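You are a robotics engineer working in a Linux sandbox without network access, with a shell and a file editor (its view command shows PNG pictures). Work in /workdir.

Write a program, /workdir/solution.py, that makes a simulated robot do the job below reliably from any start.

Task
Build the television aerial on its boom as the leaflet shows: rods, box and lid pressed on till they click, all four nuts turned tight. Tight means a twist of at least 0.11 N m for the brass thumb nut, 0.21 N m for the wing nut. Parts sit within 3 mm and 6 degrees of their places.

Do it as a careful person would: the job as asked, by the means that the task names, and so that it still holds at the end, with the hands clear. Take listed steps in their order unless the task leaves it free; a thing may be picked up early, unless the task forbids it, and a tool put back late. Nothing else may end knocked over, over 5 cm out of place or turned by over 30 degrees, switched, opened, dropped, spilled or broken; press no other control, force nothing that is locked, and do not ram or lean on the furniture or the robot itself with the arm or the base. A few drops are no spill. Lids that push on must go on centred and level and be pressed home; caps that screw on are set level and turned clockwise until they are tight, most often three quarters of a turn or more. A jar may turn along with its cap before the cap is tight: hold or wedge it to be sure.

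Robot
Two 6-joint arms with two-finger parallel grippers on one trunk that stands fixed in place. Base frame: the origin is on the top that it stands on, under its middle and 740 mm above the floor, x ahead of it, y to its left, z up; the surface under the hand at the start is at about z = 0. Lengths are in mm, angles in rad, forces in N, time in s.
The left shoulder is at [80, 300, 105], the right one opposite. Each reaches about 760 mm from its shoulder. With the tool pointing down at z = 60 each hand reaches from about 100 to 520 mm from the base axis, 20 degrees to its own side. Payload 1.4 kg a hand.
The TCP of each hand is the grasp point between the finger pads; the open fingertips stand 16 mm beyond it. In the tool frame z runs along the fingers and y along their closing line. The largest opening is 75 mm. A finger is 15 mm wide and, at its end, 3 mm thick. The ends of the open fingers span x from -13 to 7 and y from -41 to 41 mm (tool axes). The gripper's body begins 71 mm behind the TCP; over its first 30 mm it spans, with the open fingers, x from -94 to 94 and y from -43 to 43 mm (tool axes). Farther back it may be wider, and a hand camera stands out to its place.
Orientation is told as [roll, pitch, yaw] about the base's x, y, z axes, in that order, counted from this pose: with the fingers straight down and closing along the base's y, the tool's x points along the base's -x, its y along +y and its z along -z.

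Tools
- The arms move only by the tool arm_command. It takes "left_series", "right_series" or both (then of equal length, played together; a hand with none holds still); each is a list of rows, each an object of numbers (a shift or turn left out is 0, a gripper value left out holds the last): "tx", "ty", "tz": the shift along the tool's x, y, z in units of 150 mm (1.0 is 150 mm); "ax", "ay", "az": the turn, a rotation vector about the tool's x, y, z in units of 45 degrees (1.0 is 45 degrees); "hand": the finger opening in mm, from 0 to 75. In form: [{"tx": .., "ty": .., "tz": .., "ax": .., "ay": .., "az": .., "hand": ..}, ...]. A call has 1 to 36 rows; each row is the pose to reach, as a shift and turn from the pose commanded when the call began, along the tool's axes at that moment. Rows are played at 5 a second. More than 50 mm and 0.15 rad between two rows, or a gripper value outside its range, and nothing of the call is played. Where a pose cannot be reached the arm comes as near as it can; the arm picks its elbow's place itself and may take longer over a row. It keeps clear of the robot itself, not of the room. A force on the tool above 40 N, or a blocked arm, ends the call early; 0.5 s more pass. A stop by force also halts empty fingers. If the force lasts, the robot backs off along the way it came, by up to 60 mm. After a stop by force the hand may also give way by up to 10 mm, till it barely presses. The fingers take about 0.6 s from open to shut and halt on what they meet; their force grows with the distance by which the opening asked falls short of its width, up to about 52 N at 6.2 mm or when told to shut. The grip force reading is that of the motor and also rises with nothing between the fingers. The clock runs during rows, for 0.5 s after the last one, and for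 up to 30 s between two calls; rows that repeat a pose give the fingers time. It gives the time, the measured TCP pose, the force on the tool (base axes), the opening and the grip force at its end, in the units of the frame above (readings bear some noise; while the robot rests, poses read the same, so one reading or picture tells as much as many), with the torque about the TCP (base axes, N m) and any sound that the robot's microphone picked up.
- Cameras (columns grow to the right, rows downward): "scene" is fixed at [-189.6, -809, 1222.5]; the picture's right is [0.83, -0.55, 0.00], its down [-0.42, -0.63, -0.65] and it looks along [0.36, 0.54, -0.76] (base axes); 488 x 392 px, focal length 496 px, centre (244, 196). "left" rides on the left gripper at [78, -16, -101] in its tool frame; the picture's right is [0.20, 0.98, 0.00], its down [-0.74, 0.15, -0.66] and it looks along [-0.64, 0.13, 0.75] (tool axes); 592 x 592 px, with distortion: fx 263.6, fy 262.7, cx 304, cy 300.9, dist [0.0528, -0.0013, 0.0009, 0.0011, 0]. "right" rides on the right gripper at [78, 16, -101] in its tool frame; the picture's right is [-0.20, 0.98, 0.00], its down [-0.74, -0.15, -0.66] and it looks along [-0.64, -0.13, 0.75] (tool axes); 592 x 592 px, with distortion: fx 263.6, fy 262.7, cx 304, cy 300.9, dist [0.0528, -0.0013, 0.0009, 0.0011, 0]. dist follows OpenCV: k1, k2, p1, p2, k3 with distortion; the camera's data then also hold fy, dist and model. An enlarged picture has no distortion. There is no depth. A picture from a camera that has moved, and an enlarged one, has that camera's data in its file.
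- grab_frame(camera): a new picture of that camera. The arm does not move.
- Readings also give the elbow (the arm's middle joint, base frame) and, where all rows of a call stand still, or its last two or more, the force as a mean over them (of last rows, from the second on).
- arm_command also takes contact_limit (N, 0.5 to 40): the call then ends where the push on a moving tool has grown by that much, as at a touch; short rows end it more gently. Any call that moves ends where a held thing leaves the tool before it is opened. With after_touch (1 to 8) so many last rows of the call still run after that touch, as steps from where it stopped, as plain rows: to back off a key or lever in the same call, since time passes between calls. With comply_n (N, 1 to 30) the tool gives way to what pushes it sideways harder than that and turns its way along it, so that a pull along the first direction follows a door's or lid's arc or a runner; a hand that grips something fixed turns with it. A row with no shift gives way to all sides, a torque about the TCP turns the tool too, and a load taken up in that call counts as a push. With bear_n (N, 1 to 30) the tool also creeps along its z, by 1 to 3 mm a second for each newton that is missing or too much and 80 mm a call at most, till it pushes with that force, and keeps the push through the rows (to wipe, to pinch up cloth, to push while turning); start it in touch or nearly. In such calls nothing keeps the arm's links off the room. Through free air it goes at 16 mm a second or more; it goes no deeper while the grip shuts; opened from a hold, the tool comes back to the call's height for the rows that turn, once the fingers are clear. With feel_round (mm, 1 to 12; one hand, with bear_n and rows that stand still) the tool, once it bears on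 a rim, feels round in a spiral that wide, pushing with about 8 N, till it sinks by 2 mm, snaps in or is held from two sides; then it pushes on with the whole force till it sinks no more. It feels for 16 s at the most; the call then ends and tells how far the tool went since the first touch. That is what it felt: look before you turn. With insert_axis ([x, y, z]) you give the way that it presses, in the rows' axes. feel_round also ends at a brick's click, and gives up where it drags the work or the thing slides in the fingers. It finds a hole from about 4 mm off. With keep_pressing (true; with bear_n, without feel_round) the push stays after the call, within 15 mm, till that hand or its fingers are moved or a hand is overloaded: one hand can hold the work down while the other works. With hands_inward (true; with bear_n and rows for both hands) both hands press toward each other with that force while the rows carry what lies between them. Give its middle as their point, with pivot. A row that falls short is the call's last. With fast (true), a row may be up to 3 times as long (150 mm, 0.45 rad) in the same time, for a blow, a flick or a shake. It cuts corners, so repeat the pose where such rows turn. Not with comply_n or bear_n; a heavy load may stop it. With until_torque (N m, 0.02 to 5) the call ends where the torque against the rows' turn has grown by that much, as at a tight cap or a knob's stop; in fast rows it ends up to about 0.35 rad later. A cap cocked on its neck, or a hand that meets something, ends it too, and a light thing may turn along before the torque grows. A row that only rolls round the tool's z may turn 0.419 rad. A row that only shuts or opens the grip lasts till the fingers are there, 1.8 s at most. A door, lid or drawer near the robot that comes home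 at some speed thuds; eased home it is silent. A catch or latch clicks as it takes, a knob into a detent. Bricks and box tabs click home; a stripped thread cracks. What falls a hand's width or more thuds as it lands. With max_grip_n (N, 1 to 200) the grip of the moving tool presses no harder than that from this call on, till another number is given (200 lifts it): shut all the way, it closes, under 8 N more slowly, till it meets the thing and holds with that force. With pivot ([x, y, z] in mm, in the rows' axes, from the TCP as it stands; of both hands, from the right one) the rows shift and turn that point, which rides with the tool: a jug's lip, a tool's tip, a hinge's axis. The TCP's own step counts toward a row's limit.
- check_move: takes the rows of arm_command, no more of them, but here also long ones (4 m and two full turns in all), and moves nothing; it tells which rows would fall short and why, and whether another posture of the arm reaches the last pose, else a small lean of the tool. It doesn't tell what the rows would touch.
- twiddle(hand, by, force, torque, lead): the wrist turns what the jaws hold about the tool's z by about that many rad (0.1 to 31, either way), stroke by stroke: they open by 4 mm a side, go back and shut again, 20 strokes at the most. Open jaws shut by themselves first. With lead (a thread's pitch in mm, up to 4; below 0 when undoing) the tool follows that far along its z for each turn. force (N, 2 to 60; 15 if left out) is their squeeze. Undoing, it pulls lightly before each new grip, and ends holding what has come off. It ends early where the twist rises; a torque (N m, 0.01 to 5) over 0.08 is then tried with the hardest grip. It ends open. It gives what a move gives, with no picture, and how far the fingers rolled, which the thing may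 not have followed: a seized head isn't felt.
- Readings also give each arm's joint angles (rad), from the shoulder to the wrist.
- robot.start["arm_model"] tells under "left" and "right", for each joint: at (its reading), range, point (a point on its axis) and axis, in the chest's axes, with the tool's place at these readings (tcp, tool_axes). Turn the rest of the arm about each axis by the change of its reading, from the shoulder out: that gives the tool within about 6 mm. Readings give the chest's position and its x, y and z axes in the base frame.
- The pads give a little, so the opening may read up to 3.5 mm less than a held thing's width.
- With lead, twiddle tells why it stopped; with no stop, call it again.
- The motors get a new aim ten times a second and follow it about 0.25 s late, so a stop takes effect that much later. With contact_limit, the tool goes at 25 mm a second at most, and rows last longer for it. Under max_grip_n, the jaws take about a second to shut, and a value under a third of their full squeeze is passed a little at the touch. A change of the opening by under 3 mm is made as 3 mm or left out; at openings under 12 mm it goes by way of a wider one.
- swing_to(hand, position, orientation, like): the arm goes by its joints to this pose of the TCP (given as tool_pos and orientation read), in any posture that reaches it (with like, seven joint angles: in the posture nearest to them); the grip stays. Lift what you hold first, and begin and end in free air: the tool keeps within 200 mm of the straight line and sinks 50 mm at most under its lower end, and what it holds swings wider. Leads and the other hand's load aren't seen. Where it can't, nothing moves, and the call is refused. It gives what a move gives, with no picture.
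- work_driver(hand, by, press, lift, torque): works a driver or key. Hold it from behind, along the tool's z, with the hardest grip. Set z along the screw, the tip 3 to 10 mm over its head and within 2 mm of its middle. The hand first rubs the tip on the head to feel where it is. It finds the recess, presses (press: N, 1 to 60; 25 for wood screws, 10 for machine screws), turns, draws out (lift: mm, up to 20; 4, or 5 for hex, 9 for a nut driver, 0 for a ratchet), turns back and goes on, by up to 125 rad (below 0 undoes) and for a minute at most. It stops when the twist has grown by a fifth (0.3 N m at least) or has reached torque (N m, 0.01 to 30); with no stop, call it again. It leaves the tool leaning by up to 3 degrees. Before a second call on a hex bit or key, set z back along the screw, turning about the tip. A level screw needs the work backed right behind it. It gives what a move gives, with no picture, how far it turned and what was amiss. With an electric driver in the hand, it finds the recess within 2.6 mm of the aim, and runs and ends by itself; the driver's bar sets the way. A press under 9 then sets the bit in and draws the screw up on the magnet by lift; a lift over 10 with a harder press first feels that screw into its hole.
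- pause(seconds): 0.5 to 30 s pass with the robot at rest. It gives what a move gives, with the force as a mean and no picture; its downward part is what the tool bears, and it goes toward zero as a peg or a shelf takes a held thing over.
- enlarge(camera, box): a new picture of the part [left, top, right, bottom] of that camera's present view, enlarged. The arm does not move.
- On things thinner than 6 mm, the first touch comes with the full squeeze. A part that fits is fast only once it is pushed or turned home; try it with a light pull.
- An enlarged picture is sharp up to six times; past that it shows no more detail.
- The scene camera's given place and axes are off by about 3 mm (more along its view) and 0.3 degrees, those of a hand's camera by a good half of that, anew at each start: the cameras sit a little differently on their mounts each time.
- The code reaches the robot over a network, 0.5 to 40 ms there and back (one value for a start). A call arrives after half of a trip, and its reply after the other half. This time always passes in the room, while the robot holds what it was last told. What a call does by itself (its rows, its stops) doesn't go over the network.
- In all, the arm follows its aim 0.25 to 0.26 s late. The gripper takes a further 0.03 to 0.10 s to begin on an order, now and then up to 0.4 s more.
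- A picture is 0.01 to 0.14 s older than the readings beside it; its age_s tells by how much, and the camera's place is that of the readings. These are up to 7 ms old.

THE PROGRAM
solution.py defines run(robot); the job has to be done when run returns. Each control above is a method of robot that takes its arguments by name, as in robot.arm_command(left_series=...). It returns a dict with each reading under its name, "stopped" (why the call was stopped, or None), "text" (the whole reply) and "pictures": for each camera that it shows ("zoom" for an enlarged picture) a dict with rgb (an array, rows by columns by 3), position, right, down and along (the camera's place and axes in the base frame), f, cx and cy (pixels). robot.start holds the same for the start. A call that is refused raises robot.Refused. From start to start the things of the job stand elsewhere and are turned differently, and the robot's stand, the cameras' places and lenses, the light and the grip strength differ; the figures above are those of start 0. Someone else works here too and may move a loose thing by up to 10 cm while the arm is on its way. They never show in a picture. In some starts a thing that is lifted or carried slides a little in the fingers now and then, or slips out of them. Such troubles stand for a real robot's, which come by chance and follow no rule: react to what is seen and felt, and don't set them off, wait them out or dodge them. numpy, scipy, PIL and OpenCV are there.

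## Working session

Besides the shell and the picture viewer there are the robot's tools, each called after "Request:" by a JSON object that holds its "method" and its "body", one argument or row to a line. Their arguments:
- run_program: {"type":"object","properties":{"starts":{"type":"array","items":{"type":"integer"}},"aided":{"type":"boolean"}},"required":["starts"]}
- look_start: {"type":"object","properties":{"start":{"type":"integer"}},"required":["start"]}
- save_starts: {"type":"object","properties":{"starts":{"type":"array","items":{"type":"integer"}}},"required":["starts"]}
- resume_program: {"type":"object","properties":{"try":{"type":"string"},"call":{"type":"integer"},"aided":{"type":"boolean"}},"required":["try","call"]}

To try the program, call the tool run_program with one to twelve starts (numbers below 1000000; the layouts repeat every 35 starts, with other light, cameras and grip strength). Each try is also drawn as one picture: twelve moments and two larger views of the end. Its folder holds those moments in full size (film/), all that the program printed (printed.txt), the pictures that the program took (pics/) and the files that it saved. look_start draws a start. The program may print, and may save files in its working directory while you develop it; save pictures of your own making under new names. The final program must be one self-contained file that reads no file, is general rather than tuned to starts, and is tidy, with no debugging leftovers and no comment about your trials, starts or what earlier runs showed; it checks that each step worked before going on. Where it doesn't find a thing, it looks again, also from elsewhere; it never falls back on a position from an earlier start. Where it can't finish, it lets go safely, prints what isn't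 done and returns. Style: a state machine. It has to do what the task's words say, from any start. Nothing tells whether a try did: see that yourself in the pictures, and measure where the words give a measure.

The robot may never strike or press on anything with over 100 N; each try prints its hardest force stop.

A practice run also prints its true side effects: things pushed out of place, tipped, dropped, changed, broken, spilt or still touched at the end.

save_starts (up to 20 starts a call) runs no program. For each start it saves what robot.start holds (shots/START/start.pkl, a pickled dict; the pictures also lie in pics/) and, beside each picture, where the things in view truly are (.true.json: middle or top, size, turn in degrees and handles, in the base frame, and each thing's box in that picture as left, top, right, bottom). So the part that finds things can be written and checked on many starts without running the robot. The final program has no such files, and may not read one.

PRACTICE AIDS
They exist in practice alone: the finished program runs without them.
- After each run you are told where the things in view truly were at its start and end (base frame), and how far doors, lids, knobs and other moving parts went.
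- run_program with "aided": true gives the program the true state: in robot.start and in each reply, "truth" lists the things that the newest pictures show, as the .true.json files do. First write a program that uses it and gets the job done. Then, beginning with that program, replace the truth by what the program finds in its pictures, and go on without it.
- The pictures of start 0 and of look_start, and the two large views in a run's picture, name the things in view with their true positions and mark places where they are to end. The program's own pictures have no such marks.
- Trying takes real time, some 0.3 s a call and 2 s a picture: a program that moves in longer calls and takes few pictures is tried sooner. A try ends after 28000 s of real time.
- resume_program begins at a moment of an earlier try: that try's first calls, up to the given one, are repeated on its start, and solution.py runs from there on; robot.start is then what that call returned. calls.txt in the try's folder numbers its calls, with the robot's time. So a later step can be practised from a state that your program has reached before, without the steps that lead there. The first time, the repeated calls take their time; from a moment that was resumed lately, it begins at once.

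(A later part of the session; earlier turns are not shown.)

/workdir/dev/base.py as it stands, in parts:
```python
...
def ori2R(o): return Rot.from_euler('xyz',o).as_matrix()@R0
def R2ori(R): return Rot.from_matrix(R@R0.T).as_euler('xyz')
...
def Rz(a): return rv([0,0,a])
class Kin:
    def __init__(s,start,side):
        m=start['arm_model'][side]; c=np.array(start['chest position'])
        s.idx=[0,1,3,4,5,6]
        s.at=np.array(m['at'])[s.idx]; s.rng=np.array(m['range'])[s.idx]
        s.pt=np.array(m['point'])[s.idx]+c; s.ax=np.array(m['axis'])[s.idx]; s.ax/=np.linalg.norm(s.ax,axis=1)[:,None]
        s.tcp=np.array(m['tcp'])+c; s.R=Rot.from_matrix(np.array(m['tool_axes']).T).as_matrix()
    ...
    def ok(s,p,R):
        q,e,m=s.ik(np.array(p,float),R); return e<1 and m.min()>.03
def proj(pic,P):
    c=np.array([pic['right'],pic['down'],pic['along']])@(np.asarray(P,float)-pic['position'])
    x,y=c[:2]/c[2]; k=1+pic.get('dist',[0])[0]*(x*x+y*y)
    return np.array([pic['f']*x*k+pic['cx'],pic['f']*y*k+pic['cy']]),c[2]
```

```bash
cd /workdir; cat > dev/vw.py <<'EOF'
import cv2,numpy as np
def sheet(ims,name,cols=3,size=592,labels=None,flip=False):
    out=[]
    for i,im in enumerate(ims):
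        im=np.ascontiguousarray(im[::-1,::-1] if flip else im)
        k=size/max(im.shape[:2]); im=cv2.resize(im,None,fx=k,fy=k,interpolation=cv2.INTER_AREA if k<1 else cv2.INTER_CUBIC)
        c=np.zeros((size,size,3),np.uint8);c[:im.shape[0],:im.shape[1]]=im[:size,:size]
        cv2.putText(c,str(labels[i] if labels else i),(5,20),0,.6,(255,0,255),2);out.append(c)
    while len(out)%cols: out.append(out[0]*0)
    cv2.imwrite('/workdir/v/'+name+'.jpg',np.vstack([np.hstack(out[i:i+cols]) for i in range(0,len(out),cols)])[...,::-1],[1,92])
EOF
python3 -c "
import sys;sys.path.insert(0,'dev')
from base import *;from vw import *
L=pickle.load(open('runs/009_start1/log.pkl','rb'))
V=[l for l in L if l[0]=='view']
np.set_printoptions(precision=1,suppress=True)
for l in V[::4]:
    s=l[1];print(s,np.array(l[2][s+'_tool_pos'])-l[5],np.array(l[3][s+'_tool_pos'])-l[5],np.degrees(Rot.from_matrix(ori2R(l[3][s+'_orientation'])@l[6].T).as_rotvec()),l[3][s+'_contact_force'])
sheet([V[i][4]['pictures'][V[i][1]]['rgb'] for i in (0,1,2,40,41,42)],'a',labels=(0,1,2,40,41,42))
"
```

```text
left [-0.1  0.1 -1.6] [-0.1  0.3 -1.8] [ 0.6  0.7 -0.7] [2.1, 0.4, 1.0]
left [ 0.2 -0.8  0.3] [ 0.1 -1.1  0.4] [-0.8 -0.6 -0.2] [-3.3, 0.4, -1.1]
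left [ 0.4 -3.3  1.9] [ 0.3 -3.4  1.8] [-1.3  0.2  0. ] [-0.1, -0.3, 1.8]
left [ 1.6  0.1 -3.7] [ 0.7  0.3 -5.2] [ 1.   0.1 -0.2] [1.9, -2.0, 0.8]
left [-1.  -0.4  2.3] [-1.2 -0.5  2.4] [-1.1 -0.6 -0.4] [-4.1, 3.2, -2.4]
left [-4.3  2.8 -8.4] [-3.1  1.9 -6.8] [0.6 1.8 0.3] [-0.4, 0.3, -1.9]
left [-0.4  0.3  0.9] [-0.2  0.4  0.9] [-0.5 -0.7  0.1] [-0.7, 1.4, -0.9]
left [-2.3  4.3 -1.1] [-2.5  4.  -1.1] [ 0.5  0.7 -0.5] [0.2, 1.8, -1.0]
left [0.1 0.7 0.4] [0.3 1.2 0.6] [ 0.3 -1.2 -0.6] [-3.5, -0.2, -2.5]
right [ 4.9  0.3 -2.8] [ 4.6  0.1 -2.9] [-0.6 -0.2 -0.4] [2.5, 1.3, 0.7]
right [ 3.5  0.1 -2.2] [ 3.3 -0.  -2.1] [-0.6 -0.1 -0.2] [1.8, -0.4, 1.2]
right [ 1.6  1.8 -4.5] [ 1.8  1.9 -4.5] [0.2 0.5 0.7] [0.9, 0.4, 0.5]
right [-0.4  0.9  0.6] [-0.7  0.7 -0.1] [ 0.3  0.7 -0.5] [1.8, -0.5, 1.1]
right [0.1 1.  0.3] [0.1 0.9 0.3] [-0.5  0.4 -0.1] [1.1, 2.2, 1.9]
right [0.2 0.4 0.5] [0.1 0.5 0.5] [0.1 0.3 0.5] [2.5, 0.4, 0.3]
right [ 0.   0.9 -0.1] [-0.4  1.1 -0.6] [ 0.4  1.  -0.3] [1.1, 2.2, 1.0]
right [-0.5  0.8  0.3] [-0.6  0.9  0.2] [ 1.  -0.1 -0.3] [-0.7, -0.9, -1.2]
right [ 0.1 -1.9 -5.8] [ 0.1 -1.9 -5.7] [-0.3  0.7  0.3] [1.6, -0.1, -1.4]
```

View /workdir/v/a.jpg

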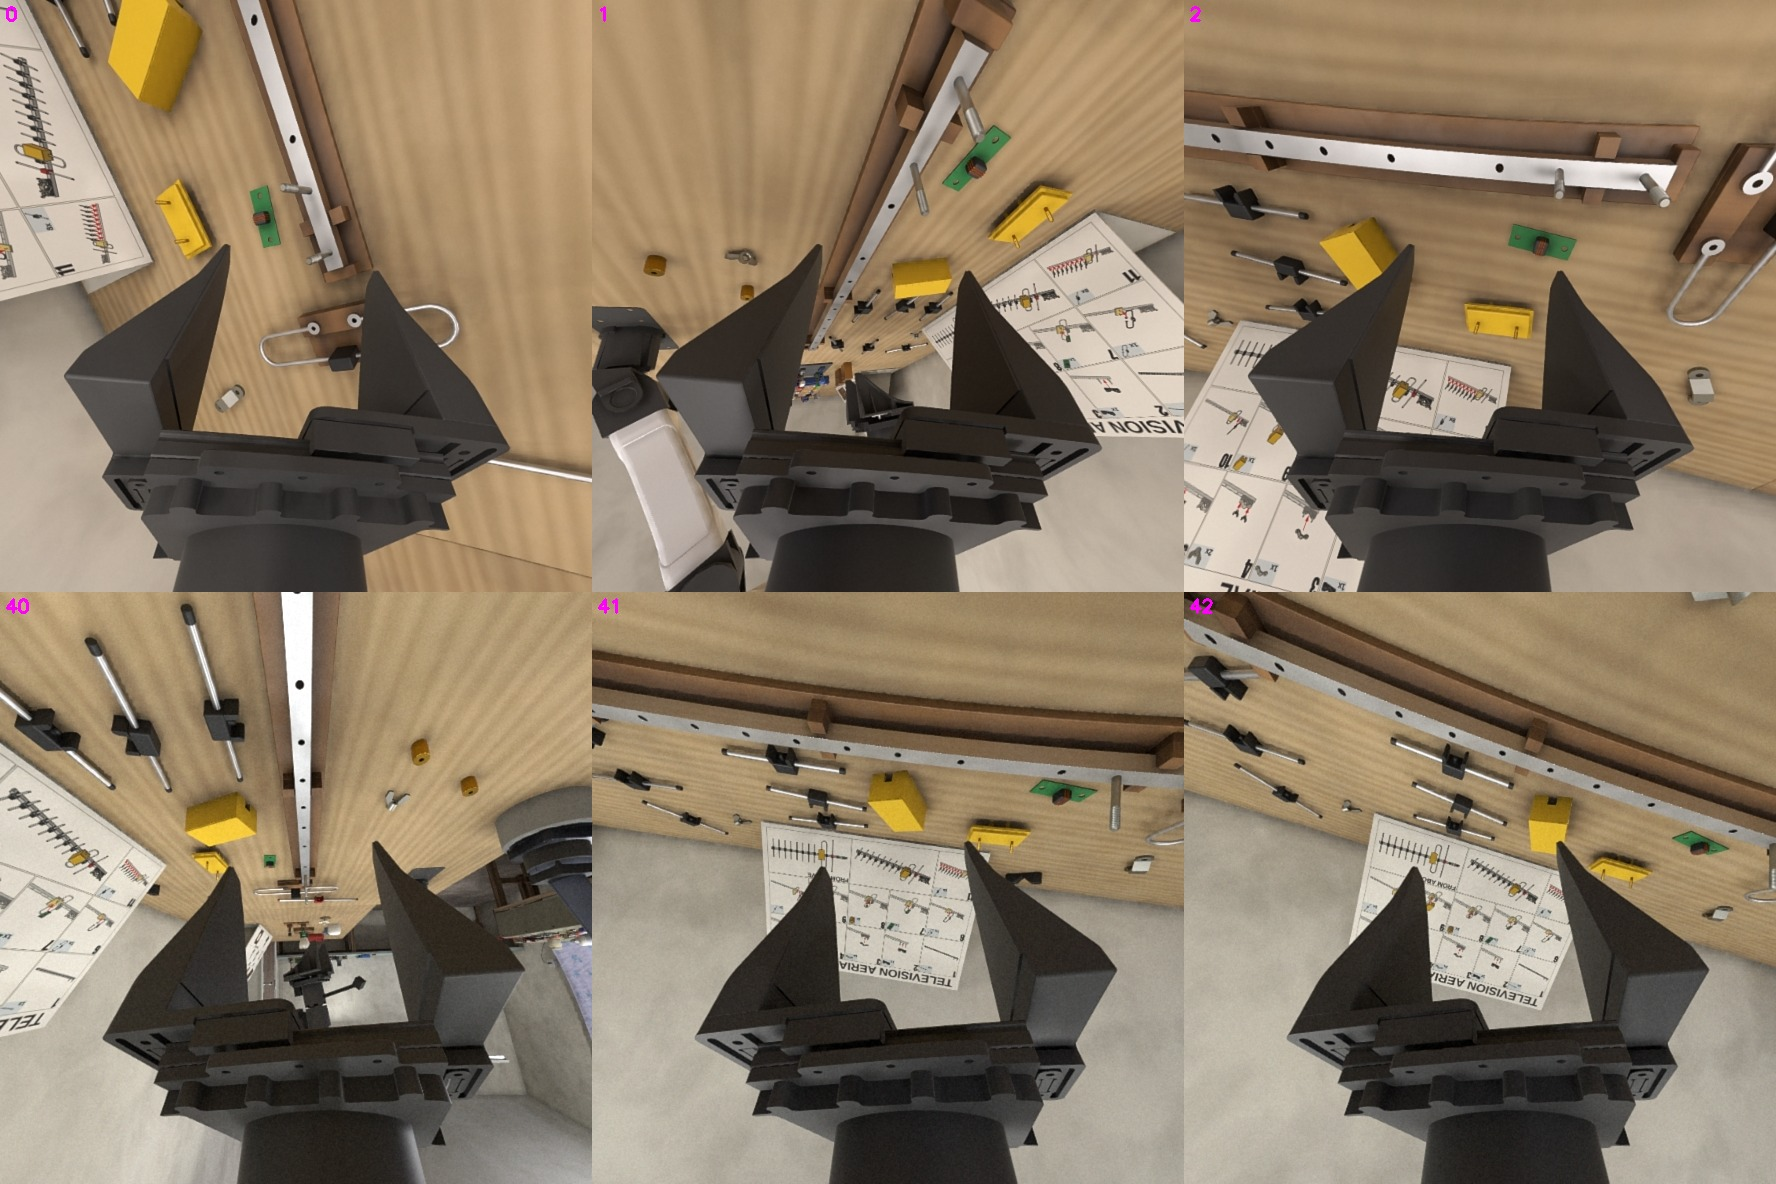

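```bash
mkdir -p /workdir/src; cd /workdir/src; cat > a_geom.py <<'EOF'
import itertools
import math
from dataclasses import dataclass, field

import cv2
import numpy as np
from scipy.spatial import ConvexHull
from scipy.spatial.transform import Rotation

# ---------------------------------------------------------------------------
# Rigid motions (4 x 4 matrices, mm and rad)
# ---------------------------------------------------------------------------

X, Y, Z = np.eye(3)
DEG = math.pi / 180
DOWN = np.diag([-1.0, 1.0, -1.0])          # tool axes at orientation [0, 0, 0]


def norm(v):
    return math.sqrt(float(np.dot(v, v)))


def unit(v):
    return np.asarray(v, float) / max(norm(v), 1e-12)


def cross(a, b):
    return np.array([a[1] * b[2] - a[2] * b[1], a[2] * b[0] - a[0] * b[2], a[0] * b[1] - a[1] * b[0]])


def rot(v):
    """Rotation matrix of a rotation vector."""
    return cv2.Rodrigues(np.array(v, float))[0]


def rotvec(R):
    return Rotation.from_matrix(R, ).as_rotvec()


def pose(p=(0, 0, 0), R=None):
    T = np.eye(4)
    T[:3, 3] = p
    if R is not None:
        T[:3, :3] = R
    return T


def shift(x, y, z):
    return pose((x, y, z))


def turn(axis, angle):
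    return pose(R=rot(np.asarray(axis, float) * angle))


def inv(T):
    return pose(-T[:3, :3].T @ T[:3, 3], T[:3, :3].T)


def carry(T, P):
    return np.asarray(P, float) @ T[:3, :3].T + T[:3, 3]


def nudge(T, d):
    """T shifted by d[:3] and turned by d[3:] about its own origin, along the outer axes."""
    return pose(T[:3, 3] + d[:3], rot(d[3:]) @ T[:3, :3])


def gap(A, B):
    """The nudge that takes A to B."""
    return np.r_[B[:3, 3] - A[:3, 3], rotvec(B[:3, :3] @ A[:3, :3].T)]


def apart(A, B):
    """Distance and angle between two poses."""
    d = gap(A, B)
    return norm(d[:3]), norm(d[3:])


def angle_between(a, b):
    return math.atan2(norm(cross(a, b)), float(np.dot(a, b)))


def wrap(a):
    return (a + math.pi) % (2 * math.pi) - math.pi


# ---------------------------------------------------------------------------
# Shapes: unions of convex pieces, with the edges that a camera can see
# ---------------------------------------------------------------------------

class Piece:
    """A convex solid.  An edge is a row of: two ends, two face normals, a crease flag."""

    def __init__(self, points, tone, along=None, creases=True):
        points = np.asarray(points, float)
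        hull = ConvexHull(points)
        eq = hull.equations
        rows = []
        for i, (tri, beside) in enumerate(zip(hull.simplices, hull.neighbors)):
            for k, j in enumerate(beside):
                bend = eq[i, :3] @ eq[j, :3]
                a, b = points[np.delete(tri, k)]
                if j > i and bend < 0.99999 and (along is None or abs(unit(b - a) @ along) > 0.9):
                    rows.append(np.r_[a, b, eq[i, :3], eq[j, :3], creases and bend < 0.9])
        self.edges, self.tone = np.array(rows), tone
        self.points = points[hull.vertices]
        self.planes = np.unique(eq.round(5), axis=0)
        self.centre = (points.min(0) + points.max(0)) / 2
        self.radius = np.linalg.norm(points - self.centre, axis=1).max()


class Hole:
    """The rim of a round hole in a flat face."""

    def __init__(self, centre, normal, radius, tone="hole"):
        rim = circle(centre, normal, radius, 16)
        n = np.tile(unit(normal), (16, 1))
        self.edges, self.tone = np.c_[rim, np.roll(rim, 1, 0), n, n, np.ones(16)], tone
        self.points = None


def circle(centre, normal, radius, n=20):
    normal = unit(normal)
    u = unit(cross(normal, X if abs(normal[0]) < 0.8 else Y))
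    a = np.arange(n)[:, None] * 2 * math.pi / n
    return centre + radius * (1 + 3.3 / n ** 2) * (np.cos(a) * u + np.sin(a) * cross(normal, u))


def box(xs, ys, zs, tone, rounding=0.0):
    corners = np.array(list(itertools.product(sorted(xs), sorted(ys), sorted(zs))), float)
    if not rounding:
        return Piece(corners, tone)
    out = np.sign(corners - corners.mean(0))
    ways = [unit(w) for w in itertools.product((0, 1), repeat=3) if any(w)]
    return Piece([c + rounding * s * (1.03 * w - 1) for c, s in zip(corners, out) for w in ways],
                 tone, creases=False)


def tube(a, b, radius, tone, ends=True, end_radius=None):
    a, b = np.array(a, float), np.array(b, float)
    points = np.r_[circle(a, b - a, radius), circle(b, b - a, end_radius or radius)]
    return Piece(points, tone, None if ends else unit(b - a))


def prism(outline, axis, span, tone):
    """A flat outline, given in the other two axes, drawn out along one axis."""
    return Piece([np.insert(np.array(p, float), axis, s) for p in outline for s in span], tone)


class Shape:
    def __init__(self, *items):
        self.pieces = [p for p in items if p.points is not None]
        self.edges = np.vstack([p.edges for p in items])
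        self.tones = np.concatenate([[p.tone] * len(p.edges) for p in items])
        self.points = np.vstack([p.points for p in self.pieces])
        self.centres = np.array([p.centre for p in self.pieces])
        self.radii = np.array([p.radius for p in self.pieces])
        self.radius = np.linalg.norm(self.points, axis=1).max()

    def hides(self, P, eye, margin=-0.06):
        """Which of the points P lie behind or inside the shape, seen from the eye."""
        hidden = np.zeros(len(P), bool)
        ray = eye - P
        length = np.einsum("ij,ij->i", ray, ray)
        for piece in self.pieces:
            to = piece.centre - P
            t = np.clip(np.einsum("ij,ij->i", to, ray) / length, 0, 1)
            off = to - t[:, None] * ray
            near = np.flatnonzero(~hidden & (np.einsum("ij,ij->i", off, off) < (piece.radius + 1 + margin) ** 2))
            if len(near):
                height = P[near] @ piece.planes[:, :3].T + piece.planes[:, 3] - margin
                rate = ray[near] @ piece.planes[:, :3].T
                t = -height / np.where(np.abs(rate) < 1e-9, 1e-9, rate)
                enter = np.where(rate <= -1e-9, t, 0).max(1)
                hidden[near] = np.maximum(enter, 0) < np.where(rate > -1e-9, t, 1).min(1)
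        return hidden

    def distance(self, P):
        """A lower bound of each point's distance from the shape (below 0 inside)."""
        return np.min([(P @ p.planes[:, :3].T + p.planes[:, 3]).max(1) for p in self.pieces], axis=0)


EOF
sed -i 's/from_matrix(R, )/from_matrix(R)/' a_geom.py
cat > c_vision.py <<'EOF'
# ---------------------------------------------------------------------------
# Pictures, and fitting a shape's edges to them
# ---------------------------------------------------------------------------

class View:
    """One picture, with its lens and the pose of its camera in the base frame."""

    def __init__(self, picture):
        self.rgb = np.asarray(picture["rgb"], np.uint8)
        self.size = np.array(self.rgb.shape[1::-1])
        self.f = np.array([picture["f"], picture.get("fy", picture["f"])])
        self.centre = np.array([picture["cx"], picture["cy"]]) - 0.5
        self.dist = np.array(picture.get("dist", np.zeros(5)), float)
        axes = np.array([picture["right"], picture["down"], picture["along"]]).T
        self.pose = pose(picture["position"], Rotation.from_matrix(axes).as_matrix())
        smooth = np.log(cv2.GaussianBlur(self.rgb.astype(np.float32), (0, 0), 0.9) + 14)
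        self.colour = cv2.transform(smooth, np.float32([[.3, .5, .2], [1, -1, 0], [.5, .5, -1]]))

    def pixels(self, C):
        """Pixels of points given in the camera's frame."""
        k1, k2, p1, p2, _ = self.dist
        depth = np.maximum(C[..., 2], 1.0)
        x, y = C[..., 0] / depth, C[..., 1] / depth
        r2 = np.minimum(x * x + y * y, 6.0)
        k = 1 + r2 * (k1 + k2 * r2)
        return np.stack([x * k + 2 * p1 * x * y + p2 * (r2 + 2 * x * x),
                         y * k + 2 * p2 * x * y + p1 * (r2 + 2 * y * y)], -1) * self.f + self.centre

    def project(self, P):
        return self.pixels(carry(inv(self.pose), P))

    def rays(self, uv):
        """Directions in the base frame of the given pixels."""
        uv = np.asarray(uv, float)
        C = np.concatenate([(uv - self.centre) / self.f, np.ones(uv.shape[:-1] + (1,))], -1)
        for _ in range(8):
            C[..., :2] += 0.85 * (uv - self.pixels(C)) / self.f
        return C @ self.pose[:3, :3].T

    def inside(self, uv, border=0):
        return np.all((uv >= border) & (uv <= self.size - 1 - border), axis=-1)

    def read(self, uv, image=None):
        uv = np.ascontiguousarray(uv, np.float32)
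        flat = cv2.remap(self.colour if image is None else image, uv.reshape(len(uv), -1, 2), None,
                         cv2.INTER_LINEAR, borderMode=cv2.BORDER_REPLICATE)
        return flat.reshape(uv.shape[:-1] + (-1,))


@dataclass
class Outline:
    """Points on the visible edges of a shape, with their directions, in the shape's frame."""
    points: np.ndarray
    ways: np.ndarray
    tones: np.ndarray
    inward: np.ndarray


def outline(shape, T, view, blockers=(), count=300):
    """Sample the edges that the view shows of the shape at pose T, save those behind blockers."""
    eye = carry(inv(T), view.pose[:3, 3])
    a, b, n1, n2 = (shape.edges[:, i:i + 3] for i in (0, 3, 6, 9))
    front1, front2 = (np.einsum("ij,ij->i", n, eye - a) / np.linalg.norm(eye - a, axis=1) for n in (n1, n2))
    rim = (front1 > 0) != (front2 > 0)
    shown = np.flatnonzero(rim | ((np.minimum(front1, front2) > 0.05) & (shape.edges[:, 12] > 0)))
    to_camera = inv(view.pose) @ T
    a, b = a[shown], b[shown]
    span = np.linalg.norm(np.cross(b - a, (a + b) / 2 - eye), axis=1) / np.linalg.norm((a + b) / 2 - eye, axis=1)
    ends = np.cumsum(span + 1e-9)
    at = (np.arange(8 * count) + 0.5) * ends[-1] / (8 * count)
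    k = np.searchsorted(ends, at)
    P = b[k] + (a[k] - b[k]) * ((ends[k] - at) / (span[k] + 1e-9))[:, None]
    C = carry(to_camera, P)
    keep = np.flatnonzero((C[:, 2] > 25) & view.inside(view.pixels(C), 5))
    if len(keep):
        weight = np.cumsum(1 / C[keep, 2])
        keep = keep[np.unique(np.searchsorted(weight, (np.arange(count) + 0.5) * weight[-1] / count))]
        keep = keep[~shape.hides(P[keep], eye)]
    for other, place in blockers:
        M = inv(place) @ T
        keep = keep[~other.hides(carry(M, P[keep]), carry(M, eye), 0.5)]
    k = k[keep]
    ways = (b - a)[k] / np.linalg.norm((b - a)[k], axis=1, keepdims=True)
    return Outline(P[keep], ways, shape.tones[shown[k]], -(n1 + n2)[shown[k]] * rim[shown[k], None])


def trace(line, T, view):
    """Pixels and unit normals of an outline at pose T, and the pixels to a millimetre."""
    M = inv(view.pose) @ T
    C = carry(M, line.points)
    uv = view.pixels(C)
    way = view.pixels(C + 0.2 * line.ways @ M[:3, :3].T) - uv
    way /= np.linalg.norm(way, axis=1, keepdims=True) + 1e-12
    return uv, np.c_[-way[:, 1], way[:, 0]], view.f[0] / C[:, 2]


def contrast(view, uv, normal, reach):
    """Offsets along each normal, and the strength of the edge at each of them."""
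    offsets = np.arange(-reach - 1, reach + 2.0)
    spots = uv[:, None] + offsets[None, :, None] * normal[:, None]
    side = 1.5 * np.c_[normal[:, 1], -normal[:, 0]][:, None]
    profile = (view.read(spots - side) + view.read(spots) + view.read(spots + side)) / 3
    return offsets[1:-1], np.linalg.norm(profile[:, 2:] - profile[:, :-2], axis=2) / 2


def edge_offsets(view, uv, normal, spread):
    """Offset (px) of the likeliest edge near each point, and how clear that edge is (0 to 1)."""
    offsets, strength = contrast(view, uv, normal, int(min(3 * spread.max() + 2, 60)))
    mid = strength[:, 1:-1]
    clear = mid ** 2 / (mid ** 2 + 0.03 ** 2) * ((mid >= strength[:, :-2]) & (mid > strength[:, 2:]))
    best = np.argmax(clear * mid ** 0.4 * np.exp(-0.5 * (offsets[1:-1] / spread[:, None]) ** 2), axis=1)
    i = np.arange(len(uv))
    low, top, high = strength[i, best], strength[i, best + 1], strength[i, best + 2]
    fine = np.clip(0.5 * (high - low) / np.maximum(2 * top - low - high, 1e-6), -0.5, 0.5)
    return offsets[best + 1] + fine, clear[i, best]


def slopes(line, T, view, normal):
    """How far each outline point moves along its normal (px) for a nudge of the pose."""
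    arm = line.points @ T[:3, :3].T
    C = carry(inv(view.pose), arm + T[:3, 3])
    uv = view.pixels(C)
    g = np.stack([np.einsum("ij,ij->i", view.pixels(C + 0.1 * e) - uv, normal) for e in view.pose[:3, :3]], 1) / 0.1
    return np.c_[g, np.cross(arm, g)]


@dataclass
class Fit:
    pose: np.ndarray
    score: float            # share of the outline that lies on clear edges
    seen: int               # number of outline points
    info: np.ndarray        # information matrix of a nudge, from the pictures alone


def trust(shift_mm, turn_deg, axes=np.eye(3)):
    """Information matrix of a nudge with these standard deviations along the given axes."""
    sigma = np.r_[np.broadcast_to(shift_mm, 3), np.broadcast_to(turn_deg, 3) * DEG]
    both = np.kron(np.eye(2), axes)
    return both @ np.diag(sigma ** -2.0) @ both.T


def fit(shape, start, views, prior, blockers=(), spreads=(1.5, 1.0, 0.6, 0.35, 0.2, 0.2), expected=None, count=300):
    """Move the shape from its start pose until its edges lie on those of the views.

    The spreads (mm) tell how far an edge is sought in each round; the prior ties the result to the
    expected pose."""
    T, expected = start, start if expected is None else expected
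    result = Fit(T, 0.0, 0, np.zeros((6, 6)))
    for i, spread in enumerate(spreads):
        if i % 2 == 0:
            lines = [(view, outline(shape, T, view, blockers, count)) for view in views]
        rows = []
        for view, line in lines:
            if len(line.points) > 3:
                uv, normal, scale = trace(line, T, view)
                width = np.hypot(spread * scale, 0.7)
                offset, clear = edge_offsets(view, uv, normal, width)
                sigma = np.hypot(0.06 * scale, 0.25) * math.sqrt(count / 25)
                rows.append(np.c_[slopes(line, T, view, normal), offset, clear, width, sigma])
        if not rows:
            break
        rows = np.vstack(rows)
        J, (offset, clear, width, sigma) = rows[:, :6], rows[:, 6:].T
        d = np.zeros(6)
        for tight in (2.0, 1.3, 1.0, 0.8):
            good = clear / (1 + ((offset - J @ d) / (tight * width)) ** 2) ** 2
            info = (J.T * (good / sigma ** 2)) @ J
            d = np.linalg.solve(info + prior, J.T @ (good * offset / sigma ** 2) + prior @ gap(T, expected))
        T = nudge(T, d)
        result = Fit(T, float(np.mean(clear * (np.abs(offset - J @ d) < 1.2 * width))), len(rows), info)
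    return result


def slide(shape, starts, view, reach, blockers=(), count=160, keep=3):
    """Shift the shape across the view, by up to reach mm from each start, to where its edges match best."""
    eye = view.pose[:3, 3]
    scale = view.f[0] / carry(inv(view.pose), starts[0][:3, 3])[2]
    shrink = min(1.0, 24 / (reach * scale))
    small = cv2.resize(view.colour, None, fx=shrink, fy=shrink, interpolation=cv2.INTER_AREA)
    gx, gy = cv2.Sobel(small, cv2.CV_32F, 1, 0) / 8, cv2.Sobel(small, cv2.CV_32F, 0, 1) / 8
    xx, xy, yy = (gx * gx).sum(2), (gx * gy).sum(2), (gy * gy).sum(2)
    total = xx + yy + 0.03 ** 2
    n = int(reach * scale * shrink) + 1
    cos2, sin2 = (np.pad(cv2.GaussianBlur(m / total, (0, 0), 0.8), n + 2) for m in (xx - yy, 2 * xy))
    windows = [np.lib.stride_tricks.sliding_window_view(m, (2 * n + 1, 2 * n + 1)) for m in (cos2, sin2)]
    dy, dx = np.mgrid[-n:n + 1, -n:n + 1]
    found = []
    for T in starts:
        line = outline(shape, T, view, blockers, count)
        if len(line.points) < 10:
            continue
        uv, normal, _ = trace(line, T, view)
        u, v = np.rint((uv + 0.5) * shrink - 0.5).astype(int).T + 2
        score = (np.tensordot(normal[:, 0] ** 2 - normal[:, 1] ** 2, windows[0][v, u], 1)
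                 + np.tensordot(2 * normal[:, 0] * normal[:, 1], windows[1][v, u], 1)) / len(uv)
        score *= 1 - 0.15 * (dx ** 2 + dy ** 2) / n ** 2
        best = np.argmax(score)
        middle = uv.mean(0)
        was, now = view.rays([middle, middle + np.array([dx.flat[best], dy.flat[best]]) / shrink])
        swing = pose(eye, rot(cross(unit(was), unit(now)))) @ pose(-eye)
        found.append((score.flat[best], swing @ T))
    return sorted(found, key=lambda item: -item[0])[:keep]


EOF
cat > ../dev/shapes0.py <<'EOF'
def mk_boom(s1=263.5,s2=211.5,h0=167.5,h1=82.5,d0=31.5,pitch=42.,hr=2.75,pw=22.,pl=291.,pz=5.,ew=15.,e0=278.,e1=287.,ez=27.,b0=8.,b1=19.,bz=27.,bl=6.,by0=237.,by1=-10.,by2=-241.,sr=3.,top=31.,w=7.5):
    it=[box((-w,w),(-277.5,277.5),(16,top),'metal'),box((-pw,pw),(-pl,pl),(0,pz),'wood')]
    for s in (1,-1):
        it.append(box((-ew,ew),(s*e0,s*e1),(pz-1,ez),'wood'))
        for by in (by0,by1,by2): it.append(box((s*b0,s*b1),(by-bl,by+bl),(pz-1,bz),'wood'))
    for y in (s1,s2): it+= [tube((0,y,30),(0,y,74),sr,'metal',ends=False),tube((0,y,74),(0,y,75),sr,'metal',end_radius=sr-1)]
    for y in [h0,h1]+[d0-pitch*k for k in range(8)]: it.append(Hole((0,y,top),Z,hr))
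    return Shape(*it)
EOF
cat > ../dev/env.py <<'EOF'
import sys,pickle,glob,time,json,os
sys.path.insert(0,'/workdir/dev')
for _f in sorted(glob.glob('/workdir/src/[a-y]_*.py')): exec(compile(open(_f).read(),_f,'exec'))
from vw import sheet
np.set_printoptions(precision=2,suppress=True,linewidth=160)
def draw(view,items,blockers=(),k=1,count=500,crop=None):
    im=cv2.resize(view.rgb,None,fx=k,fy=k,interpolation=cv2.INTER_CUBIC) if k!=1 else view.rgb.copy()
    cols=[(0,255,0),(255,0,255),(0,255,255),(255,0,0),(0,0,255)]
    for j,(shape,T) in enumerate(items):
        line=outline(shape,T,view,blockers,count)
        if len(line.points)==0: continue
        for u in (trace(line,T,view)[0]+.5)*k-.5: cv2.circle(im,(int(u[0]*16),int(u[1]*16)),14,cols[j%5],-1,cv2.LINE_AA,4)
    return im
def rectify(view,T,xs,ys,z,res):
    x,y=np.meshgrid(np.arange(*xs,res),np.arange(*ys,res))
    uv=view.project(carry(T,np.stack([x,y,x*0+z],-1)))
    return cv2.remap(view.rgb,uv.astype(np.float32),None,cv2.INTER_CUBIC)
EOF
cd ..; cat > dev/t1.py <<'EOF'
exec(open('/workdir/dev/env.py').read());exec(open('/workdir/dev/shapes0.py').read())
L=pickle.load(open('runs/009_start1/log.pkl','rb'))
V=[l for l in L if l[0]=='view']
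B=mk_boom();T0=shift(330,-80,0);ims=[]
for i in (0,1,2,40,41,42):
    v=View(V[i][4]['pictures'][V[i][1]]); t=time.time()
    ims.append(draw(v,[(B,T0)])[:330])
sheet(ims,'a')
im=cv2.imread('v/a.jpg');cv2.imwrite('v/a.jpg',np.vstack([im[:330],im[592:592+330]]))
EOF
python3 dev/t1.py
```

```text
(no output)
```

View /workdir/v/a.jpg

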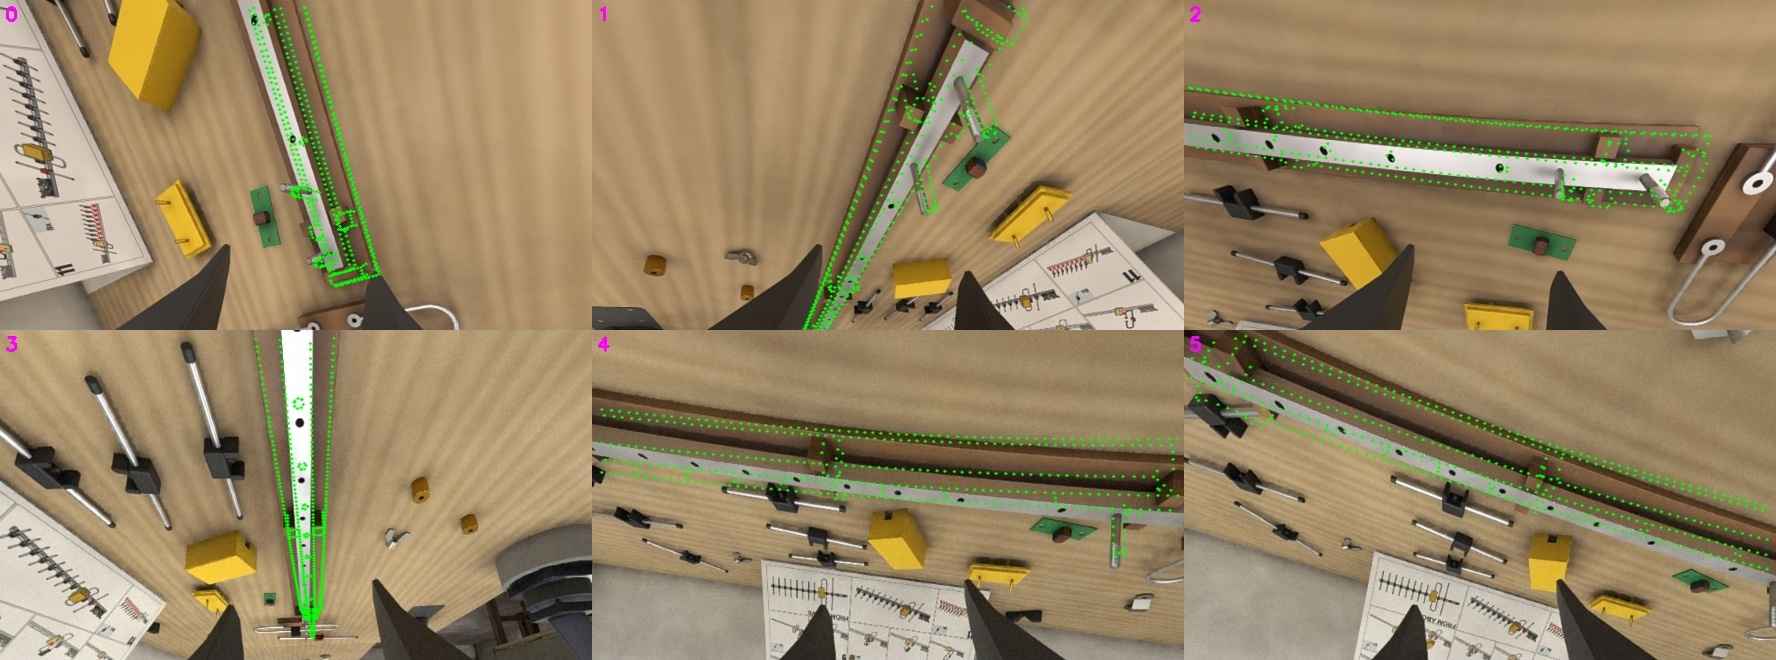

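```bash
cd /workdir; cat dev/base.py > solution.py; cat >> solution.py <<'EOF'
def run(robot):
    K={s:Kin(robot.start,s) for s in('left','right')}
    log=[]
    def go(side,p,R):
        print(side,K[side].ok(p,R))
        try: return robot.swing_to(hand=side,position=list(map(float,p)),orientation=R2ori(R).tolist())
        except robot.Refused as e: print('ref',e)
    go('right',[330,-260,170],ori2R([0,-.6,0])@Rz(0))
    Rr=Rz(np.pi/2-.2)@ori2R([0,-.85,0])
    go('right',[300,-190,190],Rr)
    for yaw in (0,-1.57,-2.5,.7):
        r=go('left',[330,60,120],Rz(yaw))if 0 else go('left',[330,60,120],Rz(yaw)@ori2R([0,0,0]))
        r=robot.pause(seconds=.5)
        g=robot.grab_frame(camera='right');u,d=proj(g['pictures']['right'],np.array(r['left_tool_pos'])+[0,0,70])
        h=130*263/d
        z=robot.enlarge(camera='right',box=[int(max(0,u[0]-h)),int(max(0,u[1]-h)),int(min(592,u[0]+h)),int(min(592,u[1]+h))])
        u,d=proj(g['pictures']['right'],np.array(r['left_tool_pos'])+[0,0,10]);h=55*263/d
        z2=robot.enlarge(camera='right',box=[int(max(0,u[0]-h)),int(max(0,u[1]-h)),int(min(592,u[0]+h)),int(min(592,u[1]+h))])
        log.append((r,g,z,z2))
    pickle.dump(log,open('log.pkl','wb'))
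EOF
```

```text
(no output)
```

Request:
{"method": "run_program", "body": {
  "starts": [1],
  "aided": true
}}

```text
start 1: the program ran to its end; ended at 12 s after 22 calls; force stops 0; side effects: none; picture: runs/010_start1/film.png
truly, at the start (base frame, mm): folded dipole middle [355.0, 268.0, 20.0], turned -90.0 degrees; matching board middle [397.0, 129.0, 7.0], turned 171.0 degrees; mast clamp block middle [693.0, 220.0, 11.0], turned 133.0 degrees; mast clamp strap middle [562.0, 336.0, 8.0], turned -155.0 degrees; short aerial rod middle [224.0, -335.0, 8.0], turned -160.0 degrees; short aerial rod middle [391.0, -170.0, 8.0], turned -2.0 degrees; short aerial rod middle [621.0, -460.0, 8.0], turned -56.0 degrees; short aerial rod middle [397.0, -395.0, 8.0], turned -155.0 degrees; short aerial rod middle [492.0, -436.0, 8.0], turned 1.0 degrees; short aerial rod middle [469.0, -157.0, 8.0], turned 171.0 degrees; short aerial rod middle [535.0, -163.0, 8.0], turned 4.0 degrees; long reflector rod middle [294.0, 397.0, 8.0], turned 83.0 degrees; junction box base middle [494.0, 96.0, 19.0], turned 4.0 degrees; junction box lid middle [435.0, -41.0, 18.0], turned -68.0 degrees; wing nut middle [595.0, -346.0, 5.0], turned -151.0 degrees; aerial boom middle [330.0, -80.0, 46.0], turned -90.0 degrees
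truly, at the end (base frame, mm): folded dipole middle [355.0, 268.0, 20.0], turned -90.0 degrees; matching board middle [397.0, 129.0, 7.0], turned 171.0 degrees; mast clamp block middle [693.0, 220.0, 11.0], turned 133.0 degrees; mast clamp strap middle [562.0, 336.0, 8.0], turned -155.0 degrees; short aerial rod middle [153.0, -482.0, 8.0], turned 157.0 degrees; short aerial rod middle [224.0, -335.0, 8.0], turned -160.0 degrees; short aerial rod middle [391.0, -170.0, 8.0], turned -2.0 degrees; short aerial rod middle [621.0, -460.0, 8.0], turned -56.0 degrees; short aerial rod middle [397.0, -395.0, 8.0], turned -155.0 degrees; short aerial rod middle [492.0, -436.0, 8.0], turned 1.0 degrees; short aerial rod middle [469.0, -157.0, 8.0], turned 171.0 degrees; short aerial rod middle [535.0, -163.0, 8.0], turned 4.0 degrees; long reflector rod middle [294.0, 397.0, 8.0], turned 83.0 degrees; junction box base middle [494.0, 96.0, 19.0], turned 4.0 degrees; brass thumb nut middle [216.0, -128.0, 9.0], turned 87.0 degrees; brass thumb nut middle [139.0, -74.0, 9.0], turned -74.0 degrees
right True
right True
left True
left True
left True
left True
```

```bash
cd /workdir; python3 -c "
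exec(open('dev/env.py').read())
L=pickle.load(open('runs/010_start1/log.pkl','rb'))
sheet([l[2]['pictures']['zoom']['rgb'] for l in L]+[l[3]['pictures']['zoom']['rgb'] for l in L],'a',4,480,flip=True)
L=pickle.load(open('runs/009_start1/log.pkl','rb'))
F=[l for l in L if l[0]=='finger']
for l in F: print(l[2][l[1]+'_finger_gap'])
sheet([(255*(l[4]['pictures']['zoom']['rgb']/255.)**.6).astype(np.uint8) for l in F[:4]],'b',4,480)
"
```

```text
74.9
49.9
25.0
0.0
74.9
49.9
25.0
0.0
```

View /workdir/v/a.jpg

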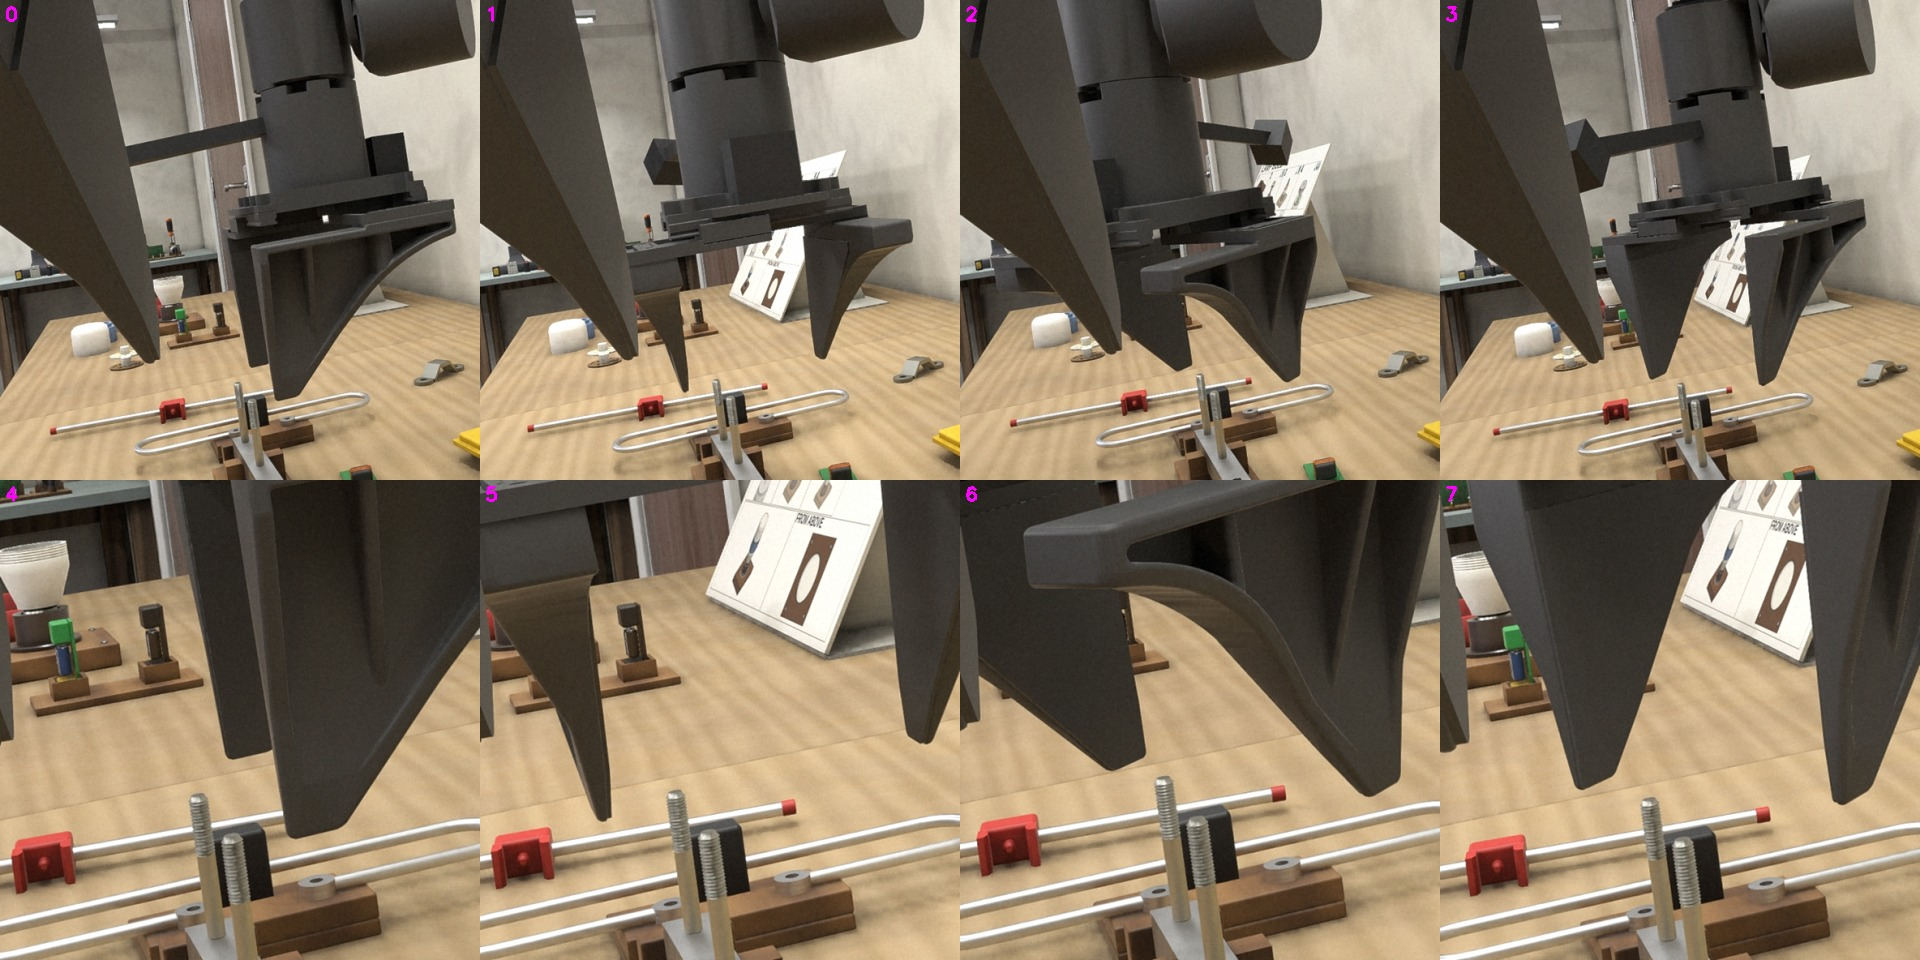

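View /workdir/v/b.jpg

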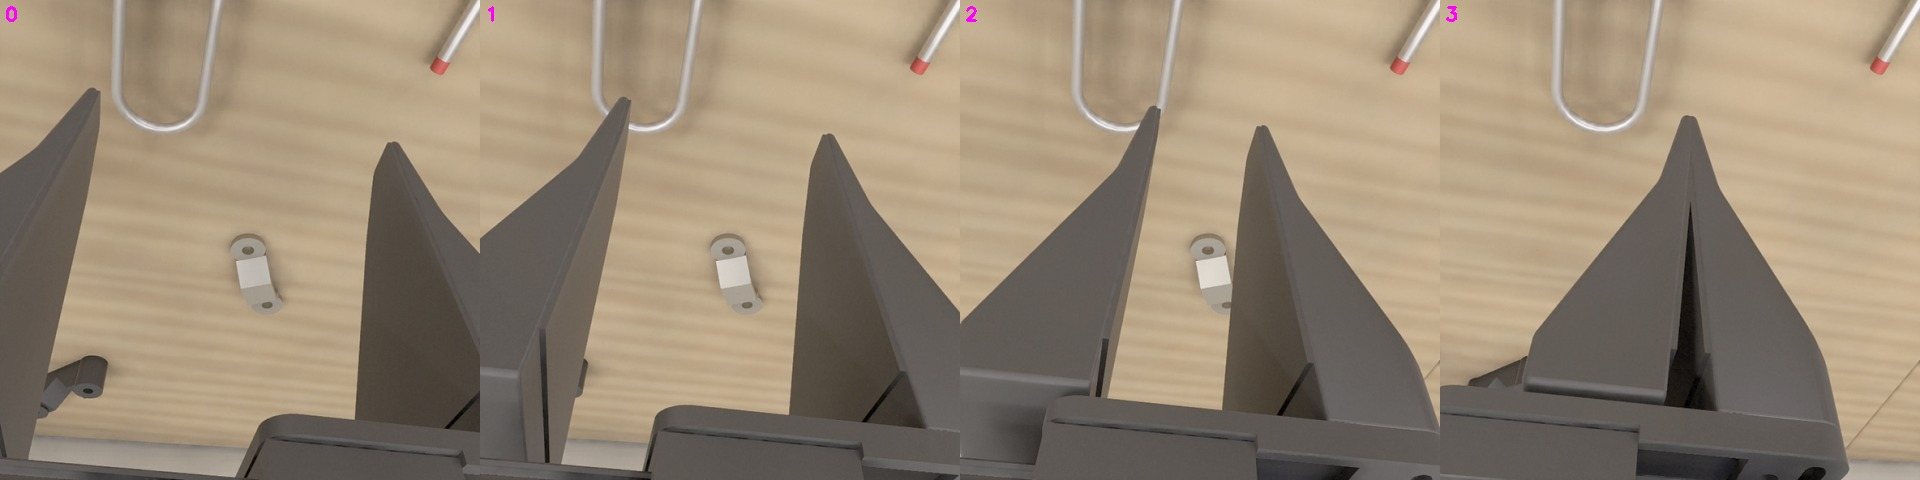

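```bash
cd /workdir; cat > dev/t2.py <<'EOF'
exec(open('/workdir/dev/env.py').read())
def tool_pose(r,s): return pose(r[s+'_tool_pos'],Rotation.from_euler('xyz',r[s+'_orientation']).as_matrix()@DOWN)
L=pickle.load(open('runs/009_start1/log.pkl','rb'))
F=[l for l in L if l[0]=='finger']
def grid(im,xs,ys,res):
    im=(255*(im/255.)**.55).astype(np.uint8)
    for x in range(int(np.ceil(xs[0]/10))*10,xs[1],10):
        u=int((x-xs[0])/res); im[:,u]=im[:,u]*.6+np.array([100,100,0]); cv2.putText(im,str(x),(u+1,12),0,.4,(0,0,255))
    for y in range(int(np.ceil(ys[0]/10))*10,ys[1],10):
        u=int((y-ys[0])/res); im[u]=im[u]*.6+np.array([100,100,0]); cv2.putText(im,str(y),(1,u-2),0,.4,(0,0,255))
    return im
ims=[]
for l in (F[0],F[4]):
    s=l[1];T=tool_pose(l[2],s);v=View(l[4]['pictures']['zoom']);w=View(l[3]['pictures'][s])
    print(inv(T)@w.pose, w.f,w.centre,w.dist)
l=F[0];s=l[1];T=tool_pose(l[2],s);v=View(l[4]['pictures']['zoom']);w=View(l[3]['pictures'][s])
M=np.eye(4);M[:3,:3]=np.array([X,Z,Y]).T
ims.append(grid(rectify(v,T@M,(-80,20),(-75,25),37.5,1/6),(-80,20),(-75,25),1/6))
M[:3,:3]=np.array([Y,Z,X]).T
l=F[2];T=tool_pose(l[2],s);v=View(l[4]['pictures']['zoom'])
ims.append(grid(rectify(v,T@M,(-50,50),(-75,25),6,1/6),(-50,50),(-75,25),1/6))
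l=F[0];T=tool_pose(l[2],s)
ims.append(grid(rectify(w,T@M,(-100,100),(-150,50),6,1/3),(-100,100),(-150,50),1/3))
sheet(ims,'a',3,600)
EOF
python3 dev/t2.py
```

```text
[[   0.2    -0.74   -0.64   75.96]
 [   0.98    0.15    0.13  -16.3 ]
 [  -0.     -0.66    0.75 -101.88]
 [   0.      0.      0.      1.  ]] [263.6 262.7] [303.5 300.4] [ 0.05 -0.    0.    0.    0.  ]
[[  -0.21   -0.74   -0.64   77.49]
 [   0.98   -0.16   -0.13   15.89]
 [  -0.     -0.66    0.75 -101.24]
 [   0.      0.      0.      1.  ]] [263.6 262.7] [303.5 300.4] [ 0.05 -0.    0.    0.    0.  ]
```

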